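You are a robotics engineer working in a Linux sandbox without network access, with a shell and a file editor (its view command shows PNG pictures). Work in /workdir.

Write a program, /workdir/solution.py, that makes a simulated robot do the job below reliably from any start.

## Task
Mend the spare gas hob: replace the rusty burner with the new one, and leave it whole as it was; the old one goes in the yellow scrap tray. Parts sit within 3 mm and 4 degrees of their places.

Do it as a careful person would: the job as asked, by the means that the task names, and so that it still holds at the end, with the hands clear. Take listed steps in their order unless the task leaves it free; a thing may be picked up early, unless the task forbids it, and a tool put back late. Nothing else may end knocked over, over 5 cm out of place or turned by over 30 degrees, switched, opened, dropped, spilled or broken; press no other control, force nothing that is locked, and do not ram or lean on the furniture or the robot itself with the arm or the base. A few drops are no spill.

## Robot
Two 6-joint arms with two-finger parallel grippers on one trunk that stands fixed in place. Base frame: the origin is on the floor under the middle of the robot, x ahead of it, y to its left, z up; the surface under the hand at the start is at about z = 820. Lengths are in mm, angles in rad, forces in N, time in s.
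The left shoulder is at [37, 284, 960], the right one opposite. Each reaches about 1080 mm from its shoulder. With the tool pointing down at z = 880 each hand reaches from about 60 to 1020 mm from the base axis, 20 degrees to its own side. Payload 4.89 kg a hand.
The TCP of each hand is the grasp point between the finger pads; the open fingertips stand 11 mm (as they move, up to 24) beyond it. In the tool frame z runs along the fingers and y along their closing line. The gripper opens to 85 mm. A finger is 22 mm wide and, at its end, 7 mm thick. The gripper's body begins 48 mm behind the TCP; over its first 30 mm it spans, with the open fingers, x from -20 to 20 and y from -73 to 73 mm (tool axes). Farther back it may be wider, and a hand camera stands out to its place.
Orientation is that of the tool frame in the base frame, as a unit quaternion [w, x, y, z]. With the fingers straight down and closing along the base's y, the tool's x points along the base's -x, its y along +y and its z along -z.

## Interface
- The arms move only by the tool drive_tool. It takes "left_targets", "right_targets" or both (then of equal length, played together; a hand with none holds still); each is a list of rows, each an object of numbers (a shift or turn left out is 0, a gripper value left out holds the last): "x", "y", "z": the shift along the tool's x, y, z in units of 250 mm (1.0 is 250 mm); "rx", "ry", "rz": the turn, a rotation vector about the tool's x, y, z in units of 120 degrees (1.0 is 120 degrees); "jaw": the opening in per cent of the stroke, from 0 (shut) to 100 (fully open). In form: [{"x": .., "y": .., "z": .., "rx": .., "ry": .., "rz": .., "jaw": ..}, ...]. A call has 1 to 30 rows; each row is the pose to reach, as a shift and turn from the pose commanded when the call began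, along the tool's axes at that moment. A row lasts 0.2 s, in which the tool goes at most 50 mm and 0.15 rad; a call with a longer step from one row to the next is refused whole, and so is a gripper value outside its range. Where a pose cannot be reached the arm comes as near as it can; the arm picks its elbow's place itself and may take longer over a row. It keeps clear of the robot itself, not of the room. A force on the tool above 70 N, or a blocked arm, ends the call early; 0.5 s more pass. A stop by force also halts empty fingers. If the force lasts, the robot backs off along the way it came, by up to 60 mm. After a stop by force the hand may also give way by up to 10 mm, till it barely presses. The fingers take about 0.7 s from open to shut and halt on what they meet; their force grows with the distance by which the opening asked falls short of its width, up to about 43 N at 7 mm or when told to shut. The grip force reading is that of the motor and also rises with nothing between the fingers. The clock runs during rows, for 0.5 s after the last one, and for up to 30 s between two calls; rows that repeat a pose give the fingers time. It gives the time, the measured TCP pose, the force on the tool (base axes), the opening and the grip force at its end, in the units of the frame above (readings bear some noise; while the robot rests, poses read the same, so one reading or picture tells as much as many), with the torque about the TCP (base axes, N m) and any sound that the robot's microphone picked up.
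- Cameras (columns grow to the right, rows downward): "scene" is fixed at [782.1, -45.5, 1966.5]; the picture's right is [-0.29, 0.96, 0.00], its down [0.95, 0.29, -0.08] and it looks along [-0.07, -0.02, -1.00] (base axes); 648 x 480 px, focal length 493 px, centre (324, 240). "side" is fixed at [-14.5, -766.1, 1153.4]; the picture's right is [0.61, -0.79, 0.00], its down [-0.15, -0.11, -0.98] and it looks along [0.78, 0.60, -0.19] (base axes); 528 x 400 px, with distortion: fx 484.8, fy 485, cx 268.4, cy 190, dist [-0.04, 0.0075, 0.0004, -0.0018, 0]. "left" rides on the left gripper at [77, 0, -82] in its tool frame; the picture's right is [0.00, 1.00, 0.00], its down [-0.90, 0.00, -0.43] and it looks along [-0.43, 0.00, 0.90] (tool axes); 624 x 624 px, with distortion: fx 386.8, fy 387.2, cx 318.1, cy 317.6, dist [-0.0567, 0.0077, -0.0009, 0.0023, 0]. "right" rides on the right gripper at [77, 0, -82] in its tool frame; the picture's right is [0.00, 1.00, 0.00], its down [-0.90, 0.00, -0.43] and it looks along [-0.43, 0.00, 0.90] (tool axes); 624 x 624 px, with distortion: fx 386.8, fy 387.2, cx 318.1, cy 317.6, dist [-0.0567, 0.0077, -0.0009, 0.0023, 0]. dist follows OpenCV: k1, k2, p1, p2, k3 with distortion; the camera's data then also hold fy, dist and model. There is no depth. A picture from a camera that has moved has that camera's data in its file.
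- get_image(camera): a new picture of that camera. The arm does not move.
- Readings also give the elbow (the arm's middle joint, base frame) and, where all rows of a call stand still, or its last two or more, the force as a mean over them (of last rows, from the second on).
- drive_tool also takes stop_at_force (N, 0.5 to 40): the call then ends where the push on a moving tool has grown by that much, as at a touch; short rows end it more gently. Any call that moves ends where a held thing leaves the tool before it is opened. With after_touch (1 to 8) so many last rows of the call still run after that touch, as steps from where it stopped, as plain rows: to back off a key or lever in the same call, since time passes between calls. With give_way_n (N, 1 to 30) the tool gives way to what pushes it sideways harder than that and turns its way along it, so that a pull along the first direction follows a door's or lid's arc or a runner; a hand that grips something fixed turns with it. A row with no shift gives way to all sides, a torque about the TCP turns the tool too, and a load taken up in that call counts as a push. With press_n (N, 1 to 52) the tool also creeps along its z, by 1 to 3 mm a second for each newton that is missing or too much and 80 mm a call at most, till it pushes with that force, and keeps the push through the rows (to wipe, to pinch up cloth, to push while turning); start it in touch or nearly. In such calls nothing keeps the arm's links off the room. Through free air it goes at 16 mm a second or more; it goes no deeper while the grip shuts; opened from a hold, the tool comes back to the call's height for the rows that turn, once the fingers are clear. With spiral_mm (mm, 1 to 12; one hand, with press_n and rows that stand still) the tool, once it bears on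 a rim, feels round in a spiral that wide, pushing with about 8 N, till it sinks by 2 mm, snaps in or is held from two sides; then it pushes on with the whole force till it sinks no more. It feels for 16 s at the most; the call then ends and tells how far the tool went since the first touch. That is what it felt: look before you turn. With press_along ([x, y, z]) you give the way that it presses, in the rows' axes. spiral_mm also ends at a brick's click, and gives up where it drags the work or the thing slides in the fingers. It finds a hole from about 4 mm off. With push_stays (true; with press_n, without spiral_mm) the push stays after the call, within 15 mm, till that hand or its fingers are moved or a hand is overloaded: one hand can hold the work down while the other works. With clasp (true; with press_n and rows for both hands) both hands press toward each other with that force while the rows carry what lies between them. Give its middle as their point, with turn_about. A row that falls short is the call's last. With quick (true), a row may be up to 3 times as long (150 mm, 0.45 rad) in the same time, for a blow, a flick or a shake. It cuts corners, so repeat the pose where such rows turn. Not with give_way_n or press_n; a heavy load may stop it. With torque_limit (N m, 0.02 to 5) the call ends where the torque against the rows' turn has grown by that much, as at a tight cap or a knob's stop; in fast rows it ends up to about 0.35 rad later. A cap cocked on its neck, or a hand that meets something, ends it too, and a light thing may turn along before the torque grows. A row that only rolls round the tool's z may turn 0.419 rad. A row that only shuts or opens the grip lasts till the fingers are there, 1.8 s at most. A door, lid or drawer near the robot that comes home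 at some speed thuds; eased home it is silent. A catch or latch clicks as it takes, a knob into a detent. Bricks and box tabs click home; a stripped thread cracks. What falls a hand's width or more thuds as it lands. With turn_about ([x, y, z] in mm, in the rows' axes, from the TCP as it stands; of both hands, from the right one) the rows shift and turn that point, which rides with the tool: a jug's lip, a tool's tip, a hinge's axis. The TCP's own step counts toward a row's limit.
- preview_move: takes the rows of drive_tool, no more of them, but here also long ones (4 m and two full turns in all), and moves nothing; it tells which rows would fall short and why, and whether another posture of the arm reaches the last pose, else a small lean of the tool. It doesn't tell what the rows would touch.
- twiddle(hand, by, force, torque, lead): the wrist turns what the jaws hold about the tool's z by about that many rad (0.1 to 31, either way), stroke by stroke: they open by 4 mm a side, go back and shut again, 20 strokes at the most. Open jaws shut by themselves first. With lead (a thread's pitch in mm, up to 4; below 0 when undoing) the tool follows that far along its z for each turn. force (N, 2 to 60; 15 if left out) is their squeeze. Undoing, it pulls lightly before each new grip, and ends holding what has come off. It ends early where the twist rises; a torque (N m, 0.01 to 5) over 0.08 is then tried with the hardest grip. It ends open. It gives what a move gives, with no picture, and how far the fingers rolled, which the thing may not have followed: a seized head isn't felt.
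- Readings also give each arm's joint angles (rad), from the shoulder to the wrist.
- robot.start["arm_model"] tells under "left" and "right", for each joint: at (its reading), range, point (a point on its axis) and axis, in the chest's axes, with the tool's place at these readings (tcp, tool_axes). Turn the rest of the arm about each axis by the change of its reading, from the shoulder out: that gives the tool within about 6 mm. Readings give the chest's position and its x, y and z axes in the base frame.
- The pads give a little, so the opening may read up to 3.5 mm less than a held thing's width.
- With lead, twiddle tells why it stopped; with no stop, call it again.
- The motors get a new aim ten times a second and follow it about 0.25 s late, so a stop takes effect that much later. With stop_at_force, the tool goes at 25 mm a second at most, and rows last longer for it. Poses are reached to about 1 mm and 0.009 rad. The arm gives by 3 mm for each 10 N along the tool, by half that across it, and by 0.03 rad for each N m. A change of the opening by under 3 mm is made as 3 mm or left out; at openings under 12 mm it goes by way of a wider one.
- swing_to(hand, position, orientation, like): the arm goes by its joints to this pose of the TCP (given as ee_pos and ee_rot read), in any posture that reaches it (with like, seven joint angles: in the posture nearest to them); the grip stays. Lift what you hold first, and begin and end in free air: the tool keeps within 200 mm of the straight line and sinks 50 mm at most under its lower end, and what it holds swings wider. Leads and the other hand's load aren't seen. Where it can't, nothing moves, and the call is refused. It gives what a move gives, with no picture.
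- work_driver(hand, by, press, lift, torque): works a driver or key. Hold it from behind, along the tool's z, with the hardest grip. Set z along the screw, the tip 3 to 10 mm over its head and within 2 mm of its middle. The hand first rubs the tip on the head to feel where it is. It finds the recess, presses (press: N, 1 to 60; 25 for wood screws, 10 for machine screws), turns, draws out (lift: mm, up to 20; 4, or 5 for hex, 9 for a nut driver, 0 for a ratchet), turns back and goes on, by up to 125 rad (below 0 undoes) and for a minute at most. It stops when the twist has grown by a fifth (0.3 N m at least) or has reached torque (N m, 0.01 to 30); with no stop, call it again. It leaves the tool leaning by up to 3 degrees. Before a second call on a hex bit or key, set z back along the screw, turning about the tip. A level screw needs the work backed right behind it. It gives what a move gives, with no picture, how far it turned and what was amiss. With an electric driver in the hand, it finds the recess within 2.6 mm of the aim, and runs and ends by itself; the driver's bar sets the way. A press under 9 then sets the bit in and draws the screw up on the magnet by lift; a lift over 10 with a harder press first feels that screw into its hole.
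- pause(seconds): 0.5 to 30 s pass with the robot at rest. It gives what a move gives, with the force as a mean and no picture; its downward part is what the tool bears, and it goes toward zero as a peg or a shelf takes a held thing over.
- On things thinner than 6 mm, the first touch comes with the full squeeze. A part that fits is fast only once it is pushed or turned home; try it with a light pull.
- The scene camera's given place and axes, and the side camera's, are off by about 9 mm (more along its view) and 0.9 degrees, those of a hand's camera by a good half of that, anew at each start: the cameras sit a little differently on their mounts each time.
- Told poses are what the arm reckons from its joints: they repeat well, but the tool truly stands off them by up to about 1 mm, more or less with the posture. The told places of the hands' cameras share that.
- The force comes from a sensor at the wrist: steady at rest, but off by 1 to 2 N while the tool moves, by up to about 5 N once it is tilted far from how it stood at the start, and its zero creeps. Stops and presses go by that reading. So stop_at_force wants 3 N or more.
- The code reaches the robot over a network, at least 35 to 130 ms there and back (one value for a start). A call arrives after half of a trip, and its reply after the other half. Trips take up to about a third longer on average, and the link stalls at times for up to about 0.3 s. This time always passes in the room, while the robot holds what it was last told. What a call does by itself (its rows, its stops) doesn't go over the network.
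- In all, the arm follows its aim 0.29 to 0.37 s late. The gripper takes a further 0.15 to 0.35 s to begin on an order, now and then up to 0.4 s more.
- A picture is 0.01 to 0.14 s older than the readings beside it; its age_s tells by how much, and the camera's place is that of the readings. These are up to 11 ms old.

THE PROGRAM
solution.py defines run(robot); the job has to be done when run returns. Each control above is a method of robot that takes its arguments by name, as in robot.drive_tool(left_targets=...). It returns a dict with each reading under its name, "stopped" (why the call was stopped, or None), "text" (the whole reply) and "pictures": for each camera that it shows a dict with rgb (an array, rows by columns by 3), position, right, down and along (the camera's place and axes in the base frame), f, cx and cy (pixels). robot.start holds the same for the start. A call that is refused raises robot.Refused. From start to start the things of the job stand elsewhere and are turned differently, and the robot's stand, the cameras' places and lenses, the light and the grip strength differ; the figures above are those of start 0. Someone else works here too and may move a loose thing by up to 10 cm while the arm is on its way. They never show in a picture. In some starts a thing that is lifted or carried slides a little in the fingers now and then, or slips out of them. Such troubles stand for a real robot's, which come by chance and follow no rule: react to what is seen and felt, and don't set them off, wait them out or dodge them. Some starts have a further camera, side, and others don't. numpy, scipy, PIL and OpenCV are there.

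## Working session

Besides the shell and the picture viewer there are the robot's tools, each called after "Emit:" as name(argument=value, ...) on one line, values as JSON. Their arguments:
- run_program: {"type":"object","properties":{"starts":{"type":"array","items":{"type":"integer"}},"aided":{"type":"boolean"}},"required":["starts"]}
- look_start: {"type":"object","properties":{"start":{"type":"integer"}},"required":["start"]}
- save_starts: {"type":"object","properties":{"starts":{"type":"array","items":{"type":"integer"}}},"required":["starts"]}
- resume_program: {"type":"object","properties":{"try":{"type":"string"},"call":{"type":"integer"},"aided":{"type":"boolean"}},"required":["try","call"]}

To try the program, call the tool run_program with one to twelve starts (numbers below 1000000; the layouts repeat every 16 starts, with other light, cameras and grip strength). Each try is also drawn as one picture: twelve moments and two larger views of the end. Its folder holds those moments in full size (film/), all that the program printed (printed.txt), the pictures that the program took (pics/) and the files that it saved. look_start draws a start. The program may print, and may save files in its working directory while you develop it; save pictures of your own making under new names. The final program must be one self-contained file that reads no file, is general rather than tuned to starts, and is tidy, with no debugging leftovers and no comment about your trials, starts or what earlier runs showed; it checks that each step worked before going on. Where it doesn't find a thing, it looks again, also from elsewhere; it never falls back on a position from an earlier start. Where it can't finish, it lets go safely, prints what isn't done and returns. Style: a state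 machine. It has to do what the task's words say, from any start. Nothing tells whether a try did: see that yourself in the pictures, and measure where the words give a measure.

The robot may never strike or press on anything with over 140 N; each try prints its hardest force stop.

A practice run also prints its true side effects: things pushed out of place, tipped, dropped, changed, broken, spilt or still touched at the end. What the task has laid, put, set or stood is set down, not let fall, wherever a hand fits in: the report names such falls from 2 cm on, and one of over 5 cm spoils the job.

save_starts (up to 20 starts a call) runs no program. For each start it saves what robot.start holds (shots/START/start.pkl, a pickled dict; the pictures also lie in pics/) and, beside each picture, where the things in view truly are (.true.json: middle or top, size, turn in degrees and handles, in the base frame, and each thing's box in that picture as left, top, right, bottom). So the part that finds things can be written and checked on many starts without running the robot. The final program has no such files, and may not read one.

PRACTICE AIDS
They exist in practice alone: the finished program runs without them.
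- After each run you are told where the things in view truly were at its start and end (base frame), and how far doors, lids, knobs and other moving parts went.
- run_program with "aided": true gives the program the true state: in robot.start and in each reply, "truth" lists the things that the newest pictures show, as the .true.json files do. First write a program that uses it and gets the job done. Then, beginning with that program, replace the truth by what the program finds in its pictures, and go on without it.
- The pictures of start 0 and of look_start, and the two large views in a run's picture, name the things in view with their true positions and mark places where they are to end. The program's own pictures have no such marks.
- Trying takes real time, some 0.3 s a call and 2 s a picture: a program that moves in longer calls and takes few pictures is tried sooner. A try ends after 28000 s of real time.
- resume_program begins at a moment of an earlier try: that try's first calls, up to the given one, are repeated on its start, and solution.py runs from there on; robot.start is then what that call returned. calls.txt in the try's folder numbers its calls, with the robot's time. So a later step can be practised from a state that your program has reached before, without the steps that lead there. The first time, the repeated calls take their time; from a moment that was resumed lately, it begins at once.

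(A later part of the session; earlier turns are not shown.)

```bash
cd /workdir/dev; wc -l src/*.py; cat src/a_geometry.py
```

```text
  323 src/a_geometry.py
  422 src/b_vision.py
  298 src/c_arm.py
  489 src/d_job.py
   67 src/z_debug.py
 1599 total
"""Replace the rusty burner of the spare gas hob and put the hob together again.

The things of the job are found by fitting their shapes to the edges and colours
in the pictures. A state machine then moves one part at a time (approach, grasp,
carry, set down, check), and picks each move from what it last saw, so a part that
has slipped or been moved is simply found and taken again.

Lengths are in mm and angles in degrees. A pose is a 4 x 4 matrix; the helpers
also take stacks of poses.
"""
import itertools
import math
from collections import Counter
from dataclasses import dataclass, field
from enum import Enum, auto
from functools import cached_property, lru_cache

import cv2
import numpy as np
from numpy.linalg import inv, norm
from scipy.spatial.transform import Rotation

RANDOM = np.random.default_rng(0)
X, Y, Z = np.eye(3)


# ---------------------------------------------------------------------------- poses

def pose(shift=(0, 0, 0), turn=(0, 0, 0)):
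    """The pose with this position and this rotation vector."""
    shift, turn = np.broadcast_arrays(np.asarray(shift, float), np.asarray(turn, float))
    matrix = np.zeros(shift.shape[:-1] + (4, 4))
    rotation = Rotation.from_rotvec(np.radians(turn).reshape(-1, 3)).as_matrix()
    matrix[..., :3, :3] = rotation.reshape(shift.shape + (3,))
    matrix[..., :3, 3] = shift
    matrix[..., 3, 3] = 1
    return matrix


def turned(axis, angle):
    return pose(turn=np.multiply.outer(angle, axis))


def shifted(axis, length):
    return pose(np.multiply.outer(length, axis))


def apply(poses, points):
    return points @ np.swapaxes(poses[..., :3, :3], -1, -2) + poses[..., None, :3, 3]


def position(poses):
    return poses[..., :3, 3]


def placed(poses, point):
    """The same orientation at another position."""
    return pose(point - position(poses)) @ poses


def tilt(poses):
    return np.degrees(np.arccos(np.clip(poses[..., 2, 2], -1, 1)))


def heading(poses):
    """The turn about the vertical that is left when the tilt is taken out."""
    return np.degrees(np.arctan2(poses[..., 1, 0] - poses[..., 0, 1], poses[..., 0, 0] + poses[..., 1, 1]))


def wrap(angle, period=360):
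    return (angle + period / 2) % period - period / 2


def rotation_vector(poses):
    return np.degrees(Rotation.from_matrix(poses[..., :3, :3]).as_rotvec())


def difference(first, second):
    """How far apart two poses are: (distance, angle)."""
    step = inv(first) @ second
    return norm(position(step)), norm(rotation_vector(step))


def unit(vectors):
    return vectors / np.maximum(norm(vectors, axis=-1, keepdims=True), 1e-9)


def grid(*axes):
    return np.stack(np.meshgrid(*axes, indexing="ij"), -1).reshape(-1, len(axes)).astype(float)


def sphere(count):
    """Directions spread evenly over a sphere."""
    height = 1 - (2 * np.arange(count) + 1) / count
    angle = np.arange(count) * math.pi * (3 - math.sqrt(5))
    ring = np.sqrt(1 - height ** 2)
    return np.stack([ring * np.cos(angle), ring * np.sin(angle), height], -1)


# --------------------------------------------------------------------------- shapes
# A solid is a function that gives the signed distance of points from its surface.
# An edge is an array of rows (point, tangent, normal); the normal is zero on a
# crease, and on a round wall it tells from where the point lies on the outline.

def outline(corners, cell=0.25, pad=30):
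    """Signed distance from a polygon in the plane."""
    corners = np.array(corners, float)
    low, high = corners.min(0) - pad, corners.max(0) + pad
    inside = np.zeros(((high - low) / cell + 2).astype(int)[::-1], np.uint8)
    cv2.fillPoly(inside, [np.round((corners - low) / cell).astype(np.int32)], 1)
    table = cell * (cv2.distanceTransform(1 - inside, cv2.DIST_L2, 0) - cv2.distanceTransform(inside, cv2.DIST_L2, 0))

    def distance(u, v):
        near_u, near_v = np.clip(u, low[0], high[0]), np.clip(v, low[1], high[1])
        found = table[((near_v - low[1]) / cell + 0.5).astype(int), ((near_u - low[0]) / cell + 0.5).astype(int)]
        return found + 0.7 * np.hypot(u - near_u, v - near_v)
    return distance


def revolved(profile):
    section = outline(profile)
    return lambda p: section(np.hypot(p[..., 0], p[..., 1]), p[..., 2])


def box(low, high):
    middle, half = np.add(low, high) / 2, np.subtract(high, low) / 2

    def distance(p):
        beyond = np.abs(p - middle) - half
        return norm(np.maximum(beyond, 0), axis=-1) + np.minimum(beyond.max(-1), 0)
    return distance


def union(*solids):
    return lambda p: np.min([solid(p) for solid in solids], 0)


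def without(solid, hollow):
    return lambda p: np.maximum(solid(p), -hollow(p))


def circle(radius, height, step=4):
    angle = np.linspace(0, 2 * math.pi, max(24, round(2 * math.pi * radius / step)), endpoint=False)
    outward = np.outer(np.cos(angle), X) + np.outer(np.sin(angle), Y)
    return np.stack([radius * outward + height * Z, np.cross(Z, outward), 0 * outward], 1)


def wall(radius, low, high):
    rings = np.concatenate([circle(radius, z, radius / 12) for z in np.arange(low + 1.5, high - 1, 2.5)])
    return np.stack([rings[:, 0], 0 * rings[:, 0] + Z, np.cross(rings[:, 1], Z)], 1)


def lines(*corners, step=4, inset=2):
    rows = []
    for start, end in zip(np.array(corners, float), np.array(corners[1:], float)):
        length, tangent = norm(end - start), unit(end - start)
        rows += [(start + s * tangent, tangent, 0 * Z) for s in np.arange(inset, length - inset + 0.1, step)]
    return np.array(rows)


def rectangle(half_x, half_y, height, **spacing):
    return lines(*[(a * half_x, b * half_y, height) for a, b in ((1, 1), (-1, 1), (-1, -1), (1, -1), (1, 1))], **spacing)


def hidden(solid, points, toward, length):
    """Whether the solid lies on the rays that leave the points in these directions."""
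    steps = np.concatenate([np.arange(1.5, 12, 1.5), np.arange(12, length, 2.5)])
    return solid(points[:, None] + steps[:, None] * toward[..., None, :]).min(1) < -0.45


SIGHT_LINES = sphere(150)


@dataclass
class Grip:
    """A place where a part is held, with the fingers closing along one of its radii."""
    radius: float
    height: float
    width: float
    depths: tuple
    leans: range
    cost: float = 0.0


class Shape:
    """The form and the colour of a thing, with its origin at the middle of its height.

    The measures are given from the hob's top for its parts, so that `seat` tells
    how high a part's origin is when it is in its place. `period` is the turn after
    which the thing looks the same again, and 0 for a round one. A part laid aside
    stays `keep_out` from the hob's middle, on ground that is level within `footing`;
    it is carried `gap` clear of other things.
    """

    def __init__(self, solid, edges, half, heights, colour, period=0, grips=(), keep_out=0, footing=0, gap=0):
        self.seat = sum(heights) / 2
        self.half = np.array([*np.broadcast_to(half, 2), heights[1] - self.seat])
        self.distance = lambda points: solid(points + self.seat * Z)
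        self.edges = np.concatenate(edges) - np.array([self.seat * Z, 0 * Z, 0 * Z])
        self.colour, self.period, self.grips = colour, period, grips
        self.keep_out, self.footing, self.gap = keep_out, footing, gap
        self.radius = norm(self.half)

    @cached_property
    def skin(self):
        """Points that cover the surface closely, in random order."""
        step = np.clip(self.radius / 40, 1.5, 3)
        points = grid(*[np.arange(-half - 1, half + step, step) for half in self.half])
        points = points[np.abs(self.distance(points)) < 0.6 * step]
        slope = np.stack([self.distance(points + 0.5 * a) - self.distance(points - 0.5 * a) for a in (X, Y, Z)], -1)
        return RANDOM.permutation(points - unit(slope) * self.distance(points)[:, None])

    @cached_property
    def templates(self):
        """For each line of sight, a sample of the edges and of the surface seen along it."""
        edges, patches = [], []
        for sight in SIGHT_LINES:
            rows = self.edges[np.abs(self.edges[:, 2] @ sight) < 0.045]
            for found, kept, points, count in ((edges, rows, rows[:, 0], 72), (patches, self.skin[:120], self.skin[:120], 24)):
                seen = ~hidden(self.distance, points, sight, min(self.radius, 60) * 1.5)
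                choice = kept[seen] if seen.any() else kept
                found.append(choice[np.linspace(0, len(choice) - 1, count).astype(int)])
        return np.array(edges, np.float32), np.array(patches, np.float32)


def burner_shape(colour):
    profile = [(0, -43), (11.3, -43), (11.3, -25), (40, -25), (40, -21), (28, -21), (29, -17), (29, 14.2),
               (20, 14.2), (20, 8.2), (0, 8.2)]
    edges = [circle(r, z, 3) for r, z in ((11.3, -43), (40, -25), (40, -21), (29, 14.2), (20, 14.2))]
    grips = (Grip(0, 2, 58, (17, 11, 5), range(-135, 136, 15)), Grip(0, -36, 22.6, (7, 3), range(105, 256, 15), 6))
    edges += [wall(29, -17, 14.2), wall(11.3, -43, -25)]
    return Shape(revolved(profile), edges, 40, (-43, 14.2), colour, 0, grips, keep_out=128, footing=24, gap=8)


def cap_shape():
    profile = [(0, 8.6), (19, 8.6), (19, 14.3), (27, 14.3), (27, 22), (19, 23.7), (9, 24.8), (0, 25)]
    edges = [circle(r, z, 2.5) for r, z in ((19, 8.6), (27, 14.3), (27, 22))] + [wall(27, 14.3, 22)]
    grips = (Grip(0, 18.2, 54, (6, 3, 1.5), range(-180, 180, 15)),)
    return Shape(revolved(profile), edges, 27, (8.6, 25), "gold", 0, grips, keep_out=126, footing=32, gap=7)


def bowl_shape():
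    profile = [(33, -12), (65, -12), (67.6, 0), (86, 0), (86, 13), (82.2, 13), (82.2, 3), (65.3, 3), (62.6, -9), (33, -9)]
    edges = [circle(r, z, 6) for r, z in ((86, 0), (86, 13), (82.2, 13), (82.2, 3), (65.3, 3), (62.6, -9), (33, -9))]
    grips = (Grip(84, 8, 4, (4.2, 2.8, 1.5), range(-20, 21, 10)),)
    return Shape(revolved(profile), edges, 86, (-12, 13), "steel", 0, grips, keep_out=128, footing=30, gap=9)


def support_shape():
    ring = [(89.2, 0), (96, 0), (96, 8), (89.2, 8)]
    prong = [(89, 8), (89, 27.5), (44, 34), (44, 41), (95, 41), (99, 37), (99, 8)]
    side = outline(prong)

    def prongs(p):
        along, across = np.abs(p[..., 0] + p[..., 1]) / math.sqrt(2), np.abs(p[..., 0] - p[..., 1]) / math.sqrt(2)
        flat, off = side(np.maximum(along, across), p[..., 2]), np.minimum(along, across) - 2.5
        return np.where((flat > 0) & (off > 0), np.hypot(flat, off), np.maximum(flat, off))

    faces = np.concatenate([lines(*[(r, y, z) for r, z in prong], step=6) for y in (-2.5, 2.5)])
    edges = [circle(r, z, 7) for r, z in ring] + [faces @ turned(Z, 45 + 90 * k)[:3, :3].T for k in range(4)]
    grips = (Grip(71.5, 35.5, 55, (17, 11, 6), range(-45, 46, 15)),)
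    return Shape(union(revolved(ring), prongs), edges, 96, (0, 41), "iron", 90, grips,
                 keep_out=230, footing=96, gap=14)


HOB_HALF, HOB_HEIGHT = 141, 74.6


def hob_shape():
    case = without(box((-HOB_HALF, -HOB_HALF, -HOB_HEIGHT), (HOB_HALF, HOB_HALF, 0)),
                   revolved([(-9, -45), (70, -45), (70, 60), (-9, 60)]))
    socket = revolved([(12.3, -46), (19.5, -46), (19.5, -25), (12.3, -25)])
    knob = box((-170, -95, -60), (-HOB_HALF, -45, -10))
    edges = [rectangle(HOB_HALF, HOB_HALF, 0, step=7, inset=6), circle(70, 0, 5), circle(19.5, -25), circle(12.3, -25)]
    return Shape(union(case, socket, knob), edges, (170, HOB_HALF), (-HOB_HEIGHT, 0), "red", 90)


def tray_shape():
    solid = without(box((-62.5, -75, 0), (62.5, 75, 30)), box((-55, -68, 4), (55, 68, 90)))
    return Shape(solid, [rectangle(62.5, 75, 30, inset=14)], (62.5, 75), (0, 30), "yellow", 180)


def block_shape():
    solid = without(box((-37.5, -37.5, 0), (37.5, 37.5, 24)), revolved([(-9, 6), (12.5, 6), (12.5, 60), (-9, 60)]))
    return Shape(solid, [rectangle(37.5, 37.5, 24), rectangle(37.5, 37.5, 0)], 37.5, (0, 24), "beech", 90)


def leaflet_shape():
    side = outline([(-96.5, 0), (96.5, 0), (44, 265)], cell=1)
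    face = lines((-96.5, -210, 2), (-96.5, 210, 2), (44, 210, 264), (44, -210, 264), (-96.5, -210, 2), step=10)
    return Shape(lambda p: np.maximum(side(p[..., 0], p[..., 2]), np.abs(p[..., 1]) - 210), [face],
                 (96.5, 210), (0, 265), "paper", 360)


# ------------------------------------------------------------------------- the hand

def fingertip(width):
    """How far the fingertips stand beyond the TCP at this opening."""
    return math.sqrt(57.15 ** 2 - (width / 2 - 4.9) ** 2) - 32.34


def finger_boxes(width):
    """Boxes (low, high) in the tool's frame that hold the fingers; the pads and their backs come first."""
    tip, inner = fingertip(width), width / 2
    one = np.array([((-10.5, inner, tip - 38), (10.5, inner + 6.8, tip)),
                    ((-7.5, inner + 6.8, tip - 40), (7.5, inner + 12.5, tip - 8)),
                    ((-19.5, inner + 1, tip - 58), (19.5, inner + 30, tip - 39)),
                    ((-19.5, 0, -80), (19.5, max(inner + 30, 63), -50))])
    return np.sort(np.stack([one, one * (1, -1, 1)], 1).reshape(-1, 2, 3), axis=1)


@lru_cache(maxsize=None)
def hand_points(width):
    """Balls (centres, radii) that cover the hand with its camera and wrist, with some room to spare."""
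    balls = [(0, 0, -112, 46), (0, 0, -150, 48), (0, 0, -195, 52), (0, 0, -245, 68), (0, 32, -95, 32), (0, -32, -95, 32),
             (45, 0, -112, 26), (84, 14, -96, 28), (84, -14, -96, 28)]
    for index, (low, high) in enumerate(finger_boxes(width)):
        step, spare = (5, 0) if index < 4 else (14, 4)
        points = grid(*[np.linspace(a, b, math.ceil((b - a) / step) + 1) for a, b in zip(low, high)])
        on_edge = (np.isclose(points, low) | np.isclose(points, high)).sum(1) >= (2 if index < 4 else 1)
        balls += [(*point, spare) for point in points[on_edge]]
    balls = np.array(balls, float)
    return balls[:, :3], balls[:, 3]
```

```bash
cd /workdir/dev; cat src/b_vision.py
```

```text
# ------------------------------------------------------------------------- pictures

# Per colour, the bounds of log(red / green), of log(green / blue) and of the
# brightness (1 is white), each as (lowest, highest).
COLOURS = {
    "red": ((0.55, 3.0), (-0.25, 0.45), (0.05, 1.0)),
    "gold": ((0.08, 0.42), (0.6, 3.0), (0.08, 1.0)),
    "yellow": ((0.02, 0.33), (0.6, 3.0), (0.15, 1.0)),
    "beech": ((0.15, 0.45), (0.3, 0.9), (0.2, 1.0)),
    "rust": ((0.35, 0.85), (0.25, 0.8), (0.05, 0.7)),
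    "slate": ((-0.2, 0.05), (-0.25, 0.02), (0.05, 0.55)),
    "iron": ((-0.1, 0.1), (-0.12, 0.1), (0.0, 0.36)),
    "steel": ((-0.07, 0.07), (-0.07, 0.08), (0.3, 1.0)),
    "paper": ((-0.06, 0.1), (-0.04, 0.18), (0.3, 1.0)),
}


@dataclass
class Camera:
    """What has been learnt about a camera: how it really sits on its mount, and its colour cast."""
    name: str
    mount: np.ndarray = field(default_factory=pose)
    cast: np.ndarray = field(default_factory=lambda: np.zeros(2))


def sample(image, pixels):
    pixels = np.asarray(pixels, np.float32)
    found = cv2.remap(image, pixels.reshape(len(pixels), -1, 2), None, cv2.INTER_LINEAR)
    return found.reshape(pixels.shape[:-1] + image.shape[2:])


class View:
    """One picture, freed of distortion. For a hand's camera, `tool` and `width` tell where the fingers are."""

    def __init__(self, camera, picture, tool=None, width=None):
        self.camera, self.tool, self.width = camera, tool, width
        self.focal = np.array([picture["f"], picture.get("fy") or picture["f"]], np.float32)
        self.centre = np.array([picture["cx"], picture["cy"]], np.float32)
        self.rgb = np.ascontiguousarray(picture["rgb"], np.uint8)
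        self.valid = np.ones(self.rgb.shape[:2], np.uint8)
        if picture.get("dist") is not None:
            lens = np.array([[self.focal[0], 0, self.centre[0]], [0, self.focal[1], self.centre[1]], [0, 0, 1]], float)
            maps = cv2.initUndistortRectifyMap(lens, np.array(picture["dist"], float), None, lens,
                                               self.valid.shape[::-1], cv2.CV_32FC1)
            self.rgb = cv2.remap(self.rgb, *maps, cv2.INTER_CUBIC, borderMode=cv2.BORDER_REPLICATE)
            self.valid = cv2.remap(self.valid, *maps, cv2.INTER_NEAREST)
        axes = np.array([picture[key] for key in ("right", "down", "along")], float).T
        self.told = pose(picture["position"], np.degrees(Rotation.from_matrix(axes).as_rotvec()))
        self.maps = {}

    @property
    def pose(self):
        return self.told @ self.camera.mount

    def pixels(self, points):
        """Where points, given in the camera's frame, appear."""
        return points[..., :2] / np.maximum(points[..., 2:], 5) * self.focal + self.centre

    def scale(self, point):
        """Pixels per mm at this point."""
        return self.focal[0] / norm(point - position(self.pose))

    def cached(self, key, make):
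        key = (key, self.camera.mount.tobytes(), self.camera.cast.tobytes())
        if key not in self.maps:
            self.maps[key] = make()
        return self.maps[key]

    def unmasked(self):
        """1 where the picture shows something other than the hand's own fingers."""
        def make():
            mask = self.valid.copy()
            for low, high in finger_boxes(self.width) if self.tool is not None else ():
                corners = self.pixels(apply(inv(self.pose) @ self.tool, grid(*zip(low, high))))
                cv2.fillConvexPoly(mask, cv2.convexHull(corners.astype(np.int32)), 0)
            return cv2.erode(mask, np.ones((9, 9), np.uint8), borderValue=0).astype(np.float32)
        return self.cached("mask", make)

    @cached_property
    def tensor(self):
        """The colour gradient's tensor (xx, xy, yy), in units of the picture's grain."""
        image = cv2.GaussianBlur(np.sqrt(self.rgb.astype(np.float32) + 4), (0, 0), 0.8)
        across, down = cv2.Sobel(image, -1, 1, 0) / 8, cv2.Sobel(image, -1, 0, 1) / 8
        tensor = np.stack([(across * across).sum(-1), (across * down).sum(-1), (down * down).sum(-1)], -1)
        return tensor / np.float32(0.006 + 4 * np.median(tensor[..., 0] + tensor[..., 2]))

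    @cached_property
    def ridges(self):
        """Thin edges, as the cosine and sine of twice their normal's angle, weighted by their contrast."""
        xx, xy, yy = np.moveaxis(self.tensor, -1, 0)
        angle, energy = np.arctan2(2 * xy, xx - yy) / 2, xx + yy
        normal = np.stack([np.cos(angle), np.sin(angle)], -1)
        here = np.moveaxis(np.indices(energy.shape)[::-1], 0, -1)
        crest = (energy >= sample(energy, here + normal)) & (energy > sample(energy, here - normal))
        return np.stack([xx - yy, 2 * xy], -1) * (crest * energy / (energy + 1) ** 2)[..., None]

    def flow(self, blur):
        """The edges spread over about `blur` pixels."""
        blur = 1.3 ** round(math.log(max(blur, 0.8), 1.3))

        def make():
            spread = cv2.GaussianBlur(self.ridges * self.unmasked()[..., None], (0, 0), blur) * 2.5 * blur
            return spread / np.sqrt(1 + (spread ** 2).sum(-1, keepdims=True))
        return self.cached(blur, make)

    @cached_property
    def hues(self):
        image = cv2.GaussianBlur(self.rgb.astype(np.float32), (0, 0), 1.2)
        return np.dstack([-np.diff(np.log(image + 3), axis=-1), image.max(-1) / 255])

    def likeness(self, colour):
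        """How well each pixel has this colour, from 0 to 1."""
        def make():
            low, high = np.transpose(COLOURS[colour])
            hues = self.hues - (*self.camera.cast, 0)
            beyond = np.maximum(np.maximum(low - hues, hues - high), 0) / 0.05
            return (np.exp(-(beyond ** 2).sum(-1)) * self.unmasked()).astype(np.float32)
        return self.cached(colour, make)

    def project_edges(self, local, edges):
        """The pixels and image normals of edges whose shape has the pose `local` in the camera's frame."""
        at = self.pixels(apply(local, edges[..., 0, :]))
        along = unit(self.pixels(apply(local, edges[..., 0, :] + 0.5 * edges[..., 1, :])) - at)
        return at, np.stack([along[..., 1], -along[..., 0]], -1)

    def nearest_edges(self, at, normal, reach):
        """For each pixel, the offset along its normal to the best edge within reach, and that edge's weight."""
        offsets = np.arange(-reach - 0.25, reach + 0.3, 0.25)
        xx, xy, yy = np.moveaxis(sample(self.tensor, at[:, None] + offsets[:, None] * normal[:, None]), -1, 0)
        u, v = normal[:, :1], normal[:, 1:]
        across = np.maximum(xx * u * u + 2 * xy * u * v + yy * v * v, 0)
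        smooth = cv2.GaussianBlur(np.sqrt(across), (9, 1), 2, borderType=cv2.BORDER_REPLICATE)
        crest = (smooth > np.roll(smooth, 1, 1)) & (smooth >= np.roll(smooth, -1, 1)) & (np.abs(offsets) <= reach)
        weight = crest * across / (across + 1 + 4 * (xx + yy - across))
        best = (weight * across ** 0.15 * np.exp(-(offsets / reach) ** 2)).argmax(1)
        return offsets[best], weight[np.arange(len(at)), best]


# ------------------------------------------------------------------------ the world

@dataclass(eq=False)
class Body:
    name: str
    shape: Shape
    pose: np.ndarray = None
    seat_turn: float = 0.0

    def distance(self, points):
        result = norm(points - position(self.pose), axis=-1) - self.shape.radius
        near = result < 40
        result[near] = self.shape.distance(apply(inv(self.pose), points[near]))
        return result


class Relief:
    """A map of the heights of all that stands on the worktop."""
    CELL, LOW, SIZE = 3.0, np.array([200.0, -1200.0]), (400, 800)

    def __init__(self, world, skip=()):
        self.heights = np.full(self.SIZE, world.table, np.float32)
        for body in world.others(skip):
            skin = apply(body.pose, body.shape.skin)
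            np.maximum.at(self.heights, self.cells(skin), skin[:, 2])
        self.heights = cv2.morphologyEx(self.heights, cv2.MORPH_CLOSE, np.ones((3, 3), np.uint8))

    def cells(self, points):
        index = np.clip(((points[..., :2] - self.LOW) / self.CELL).astype(int), 0, np.subtract(self.SIZE, 1))
        return index[..., 0], index[..., 1]

    def rest(self, shape, poses, detail=200):
        """A stack of poses, each let down or lifted till the shape touches what is under it."""
        rises = []
        for some in np.array_split(poses, 1 + len(poses) * detail // 1000000):
            skin = apply(some, shape.skin[:detail])
            rises.append((self.heights[self.cells(skin)] - skin[..., 2]).max(-1))
        return shifted(Z, np.concatenate(rises)) @ poses


class World:
    """Where the things of the job are believed to be; a thing not yet found has no pose."""
    NOMINAL_TABLE = 820.0
    ROOM_BEHIND_HOB = 45

    def __init__(self):
        self.hob = Body("gas hob", hob_shape())
        self.tray = Body("scrap tray", tray_shape())
        self.leaflet = Body("leaflet", leaflet_shape())
        self.block = Body("wooden block", block_shape())
        self.old = Body("rusty burner", burner_shape("rust"))
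        self.new = Body("new burner", burner_shape("slate"))
        self.bowl = Body("drip bowl", bowl_shape())
        self.cap = Body("flame cap", cap_shape())
        self.support = Body("pan support", support_shape())
        self.parts = [self.old, self.new, self.bowl, self.cap, self.support]
        self.bodies = [self.hob, self.tray, self.leaflet, self.block] + self.parts

    @property
    def top(self):
        """The frame at the middle of the hob's top."""
        return self.hob.pose @ shifted(Z, -self.hob.shape.seat)

    @property
    def table(self):
        return self.NOMINAL_TABLE if self.hob.pose is None else position(self.top)[2] - HOB_HEIGHT

    def seat(self, part):
        return self.top @ shifted(Z, part.shape.seat) @ turned(Z, part.seat_turn)

    def is_seated(self, part, slack=1.0):
        if part.pose is None:
            return False
        off = inv(self.seat(part)) @ part.pose
        askew = abs(wrap(heading(off), part.shape.period)) if part.shape.period else 0
        return max(norm(position(off)[:2]) / 2.1, abs(position(off)[2]) / 2.2, tilt(off) / 3.2, askew / 2.5) < slack

    def seated(self, skip=()):
        return [part for part in self.parts if part not in skip and self.is_seated(part, 1.5)]

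    def move_hob(self, where):
        for body in self.seated():
            body.pose = where @ inv(self.hob.pose) @ body.pose
        self.hob.pose = where

    def others(self, skip=()):
        return [body for body in self.bodies if body.pose is not None and body not in skip]

    def distance(self, points, skip=()):
        """Signed distance from the things, from the worktop and from the wall behind the hob."""
        found = [points[..., 2] - self.table] + [body.distance(points) for body in self.others(skip)]
        if self.hob.pose is not None:
            found.append(HOB_HALF + self.ROOM_BEHIND_HOB - (points - position(self.top)) @ self.top[:3, 0])
        return np.min(found, 0)

    def clearance(self, tools, width, skip=()):
        """The room that the hand has at each of these poses."""
        centres, radii = hand_points(round(width))
        return (self.distance(apply(tools, centres), skip) - radii).min(-1)

    def in_sight(self, body, where, view, points):
        """Which of a body's points, were it at `where`, the view would show."""
        eye = position(view.pose)
        spots = apply(where, points)
        seen = sample(view.unmasked(), view.pixels(apply(inv(view.pose), spots))) > 0.9
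        for other in [Body(body.name, body.shape, where)] + self.others([body]):
            toward, apart = unit(eye - spots), position(other.pose) - spots
            depth = (apart * toward).sum(-1)
            asked = seen & (norm(apart - np.maximum(depth, 0)[:, None] * toward, axis=-1) < other.shape.radius)
            if asked.any():
                length = min(depth[asked].max() + other.shape.radius, norm(eye - position(where)) * 0.8)
                seen[asked] = ~hidden(other.distance, spots[asked], toward[asked], length)
        return seen

    def edges_in_sight(self, body, where, view):
        edges = body.shape.edges
        sight = unit(position(inv(where) @ view.pose) - edges[:, 0])
        edges = edges[(np.abs((sight * edges[:, 2]).sum(-1)) < 0.045) & (np.abs((sight * edges[:, 1]).sum(-1)) < 0.97)]
        return edges[self.in_sight(body, where, view, edges[:, 0])]


# ------------------------------------------------------------------ fitting shapes
# A freedom gives, for the three shifts and three turns of a thing, how far each may
# plausibly be from the guess.

FREE = np.array([20, 20, 20, 30, 30, 30.0])
FLAT = np.array([20, 20, 0.3, 0.1, 0.1, 30.0])
STANDING = np.array([20, 20, 5, 0.1, 0.1, 30.0])


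def nudged(poses, steps, frame=None):
    """Poses changed by (shift, turn) along the axes of `frame`, or about their own origins."""
    frame = pose(position(poses)) if frame is None else frame
    return frame @ pose(steps[..., :3], steps[..., 3:]) @ inv(frame) @ poses


def match(shape, poses, views, blur):
    """A quick score for many poses: how well edges and colour agree, give or take `blur` mm."""
    scores = np.zeros(len(poses))
    edges, patches = shape.templates
    for view, first in itertools.product(views, range(0, len(poses), 4000)):
        some = slice(first, first + 4000)
        local = (inv(view.pose) @ poses[some]).astype(np.float32)
        side = (position(inv(local)) @ SIGHT_LINES.T).argmax(1)
        at, normal = view.project_edges(local, edges[side])
        flow = sample(view.flow(blur * view.scale(position(poses).mean(0))), at)
        u, v = normal[..., 0], normal[..., 1]
        scores[some] += (flow[..., 0] * (u * u - v * v) + flow[..., 1] * 2 * u * v).mean(1)
        scores[some] += 0.5 * sample(view.likeness(shape.colour), view.pixels(apply(local, patches[side]))).mean(1)
    return scores


def climb(shape, seeds, views, freedom, blur, frame=None, keep=4):
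    """The best few poses that a random uphill search reaches from the most promising seeds."""
    spread = np.minimum(freedom / 10, 1) * np.repeat([1, math.degrees(1.5 / shape.radius)], 3)
    poses, scores = seeds, match(shape, seeds, views, blur)
    for count in (48, 24, 12, keep):
        poses = poses[np.argsort(-scores)[:count]]
        for size in (1, 0.7, 0.5, 0.35):
            steps = RANDOM.normal(size=(len(poses), 30, 6)) * spread * blur * size
            steps[:, 0] = 0
            tries = nudged(poses[:, None], steps, frame)
            scores = match(shape, tries.reshape(-1, 4, 4), views, blur).reshape(len(poses), -1)
            poses, scores = tries[np.arange(len(poses)), scores.argmax(1)], scores.max(1)
        blur = max(blur * 0.55, 0.6)
    return poses


def adjust(tracks, relative, freedom, reaches, start=None):
    """The unknowns that lay edges best on the pictures, by robust least squares.

    A track is (view, edges), and relative(unknowns) gives for each track the pose
    of its shape in the camera's frame. The reaches are in pixels.
    """
    def pixels(unknowns):
        return [view.pixels(apply(local, edges[:, 0])) for (view, edges), local in zip(tracks, relative(unknowns))]

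    unknowns = np.zeros(len(freedom)) if start is None else start
    for reach in reaches:
        here = pixels(unknowns)
        moved = [pixels(unknowns + 0.01 * step) for step in np.eye(len(freedom))]
        stiffness, pull = np.diag(freedom ** -2.0), -unknowns / freedom ** 2
        for index, ((view, edges), local) in enumerate(zip(tracks, relative(unknowns))):
            if len(edges):
                at, normal = view.project_edges(local, edges)
                offset, weight = view.nearest_edges(at, normal, reach)
                weight = weight / (1 + (2.5 * offset / reach) ** 2)
                slopes = np.array([((other[index] - here[index]) * normal).sum(-1) / 0.01 for other in moved])
                stiffness, pull = stiffness + (slopes * weight) @ slopes.T, pull + (slopes * weight) @ offset
        unknowns = unknowns + np.linalg.solve(stiffness, pull)
    return unknowns


def refine(world, body, guess, views, freedom, frame=None, riders=(), reaches=(4, 3, 3, 2.5, 2, 2, 2, 2)):
    """The exact pose near a good guess. Riders are bodies that move with this one and help to find it."""
    links = [(other, inv(body.pose) @ other.pose) for other in riders] + [(body, pose())]
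    pairs = [(view, other, link) for view in views for other, link in links]
    tracks = [(view, world.edges_in_sight(other, guess @ link, view)) for view, other, link in pairs]
    steps = adjust(tracks, lambda x: [inv(view.pose) @ nudged(guess, x, frame) @ link for view, _, link in pairs],
                   freedom, reaches)
    return nudged(guess, steps, frame)


def agreement(world, body, where, views):
    """From 0 to 1, how much of the edges and colour that the body would show at `where` is really there."""
    edges_found, edges_due, colour_found, colour_due = 0, 10, 0, 3
    for view in views:
        local = inv(view.pose) @ where
        edges = world.edges_in_sight(body, where, view)
        patches = body.shape.skin[:150][world.in_sight(body, where, view, body.shape.skin[:150])]
        if len(edges) and len(patches):
            offset, weight = view.nearest_edges(*view.project_edges(local, edges), 2.5)
            edges_found += (np.minimum(weight * 1.5, 1) * np.exp(-(offset / 1.5) ** 2)).sum()
            colour_found += sample(view.likeness(body.shape.colour), view.pixels(apply(local, patches))).sum()
            edges_due, colour_due = edges_due + len(edges), colour_due + len(patches)
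    return edges_found / edges_due * math.sqrt(colour_found / colour_due)


@dataclass(order=True)
class Fit:
    score: float
    pose: np.ndarray = field(compare=False)


def best_fit(world, body, seeds, views, freedom, blur, frame=None):
    """The best fit that grows from the seeds. Of the turns that look alike, it has the one last believed."""
    fits = [refine(world, body, guess, views, freedom, frame) for guess in climb(body.shape, seeds, views, freedom, blur, frame)]
    best = max(Fit(agreement(world, body, fit, views), fit) for fit in fits)
    if body.pose is not None:
        twist, period = heading(inv(body.pose) @ best.pose), body.shape.period
        best.pose = best.pose @ turned(Z, (wrap(twist, period) if period else 0) - twist)
    return best


def sweep(world, body, views, centre, half, leans=(0,)):
    """The best fit anywhere within `half` of the centre, lying on what is there."""
    shape = body.shape
    step = float(np.clip(shape.radius / 6, 6, 18))
    swing = math.degrees(1.5 * step / shape.radius)
    span = min(shape.period, 180 if shape.period == 180 else 90) / 2
    spins = turned(Z, np.arange(-span, span, swing) if span else [0])
    ways = [(lean, way) for lean in leans for way in np.linspace(0, 360, 1 + round(360 * math.sin(math.radians(lean)) / swing), endpoint=False)]
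    lean, way = np.transpose(ways)
    stances = ((turned(Z, way) @ turned(Y, lean) @ turned(Z, -way))[:, None] @ spins).reshape(-1, 4, 4)
    spots = grid(*[np.arange(c - h, c + h + 1, step) for c, h in zip(centre, np.broadcast_to(half, 2))], [0])
    seeds = (pose(spots)[:, None] @ stances).reshape(-1, 4, 4)
    if body in world.parts:
        seeds = Relief(world, [body]).rest(shape, seeds, 120)
    else:
        seeds = shifted(Z, world.table + shape.half[2]) @ seeds
        seeds = seeds[world.distance(position(seeds), [body] + world.parts) > 8]
    freedom = FREE if len(leans) > 1 else STANDING if body in world.parts else FLAT
    return best_fit(world, body, seeds, views, freedom, 0.7 * step)


def calibrate(world, camera, views, hob_freedom):
    """Find together how a hand's camera sits on its mount and where the whole hob is."""
    guess = world.hob.pose
    freedom = np.concatenate([(6, 6, 6, 0.7, 0.7, 0.7), hob_freedom])
    unknowns = np.zeros(12)
    for bodies, reaches in (([world.hob], (18, 14, 10, 8, 6, 4, 3)), ([world.hob] + world.seated(), (3, 3, 2.5, 2, 2, 2))):
        pairs = [(view, inv(world.hob.pose) @ body.pose) for view in views for body in bodies]
        tracks = [(view, world.edges_in_sight(body, body.pose, view)) for view in views for body in bodies]

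        def relative(x):
            return [inv(view.told @ pose(x[:3], x[3:6])) @ nudged(guess, x[6:]) @ link for view, link in pairs]
        unknowns = adjust(tracks, relative, freedom, reaches, unknowns)
        camera.mount = pose(unknowns[:3], unknowns[3:6])
        world.move_hob(nudged(guess, unknowns[6:]))


def balance(world, camera, views):
    """Take a camera's colour cast from the steel of the drip bowl."""
    hues = []
    for view in views:
        skin = world.bowl.shape.skin[:500]
        skin = skin[world.in_sight(world.bowl, world.bowl.pose, view, skin)]
        if len(skin):
            hues += list(sample(view.hues, view.pixels(apply(inv(view.pose) @ world.bowl.pose, skin))))
    hues = [hue[:2] for hue in hues if 0.2 < hue[2] < 0.93]
    if len(hues) > 20:
        camera.cast = np.clip(np.median(hues, 0), -0.2, 0.2)
```

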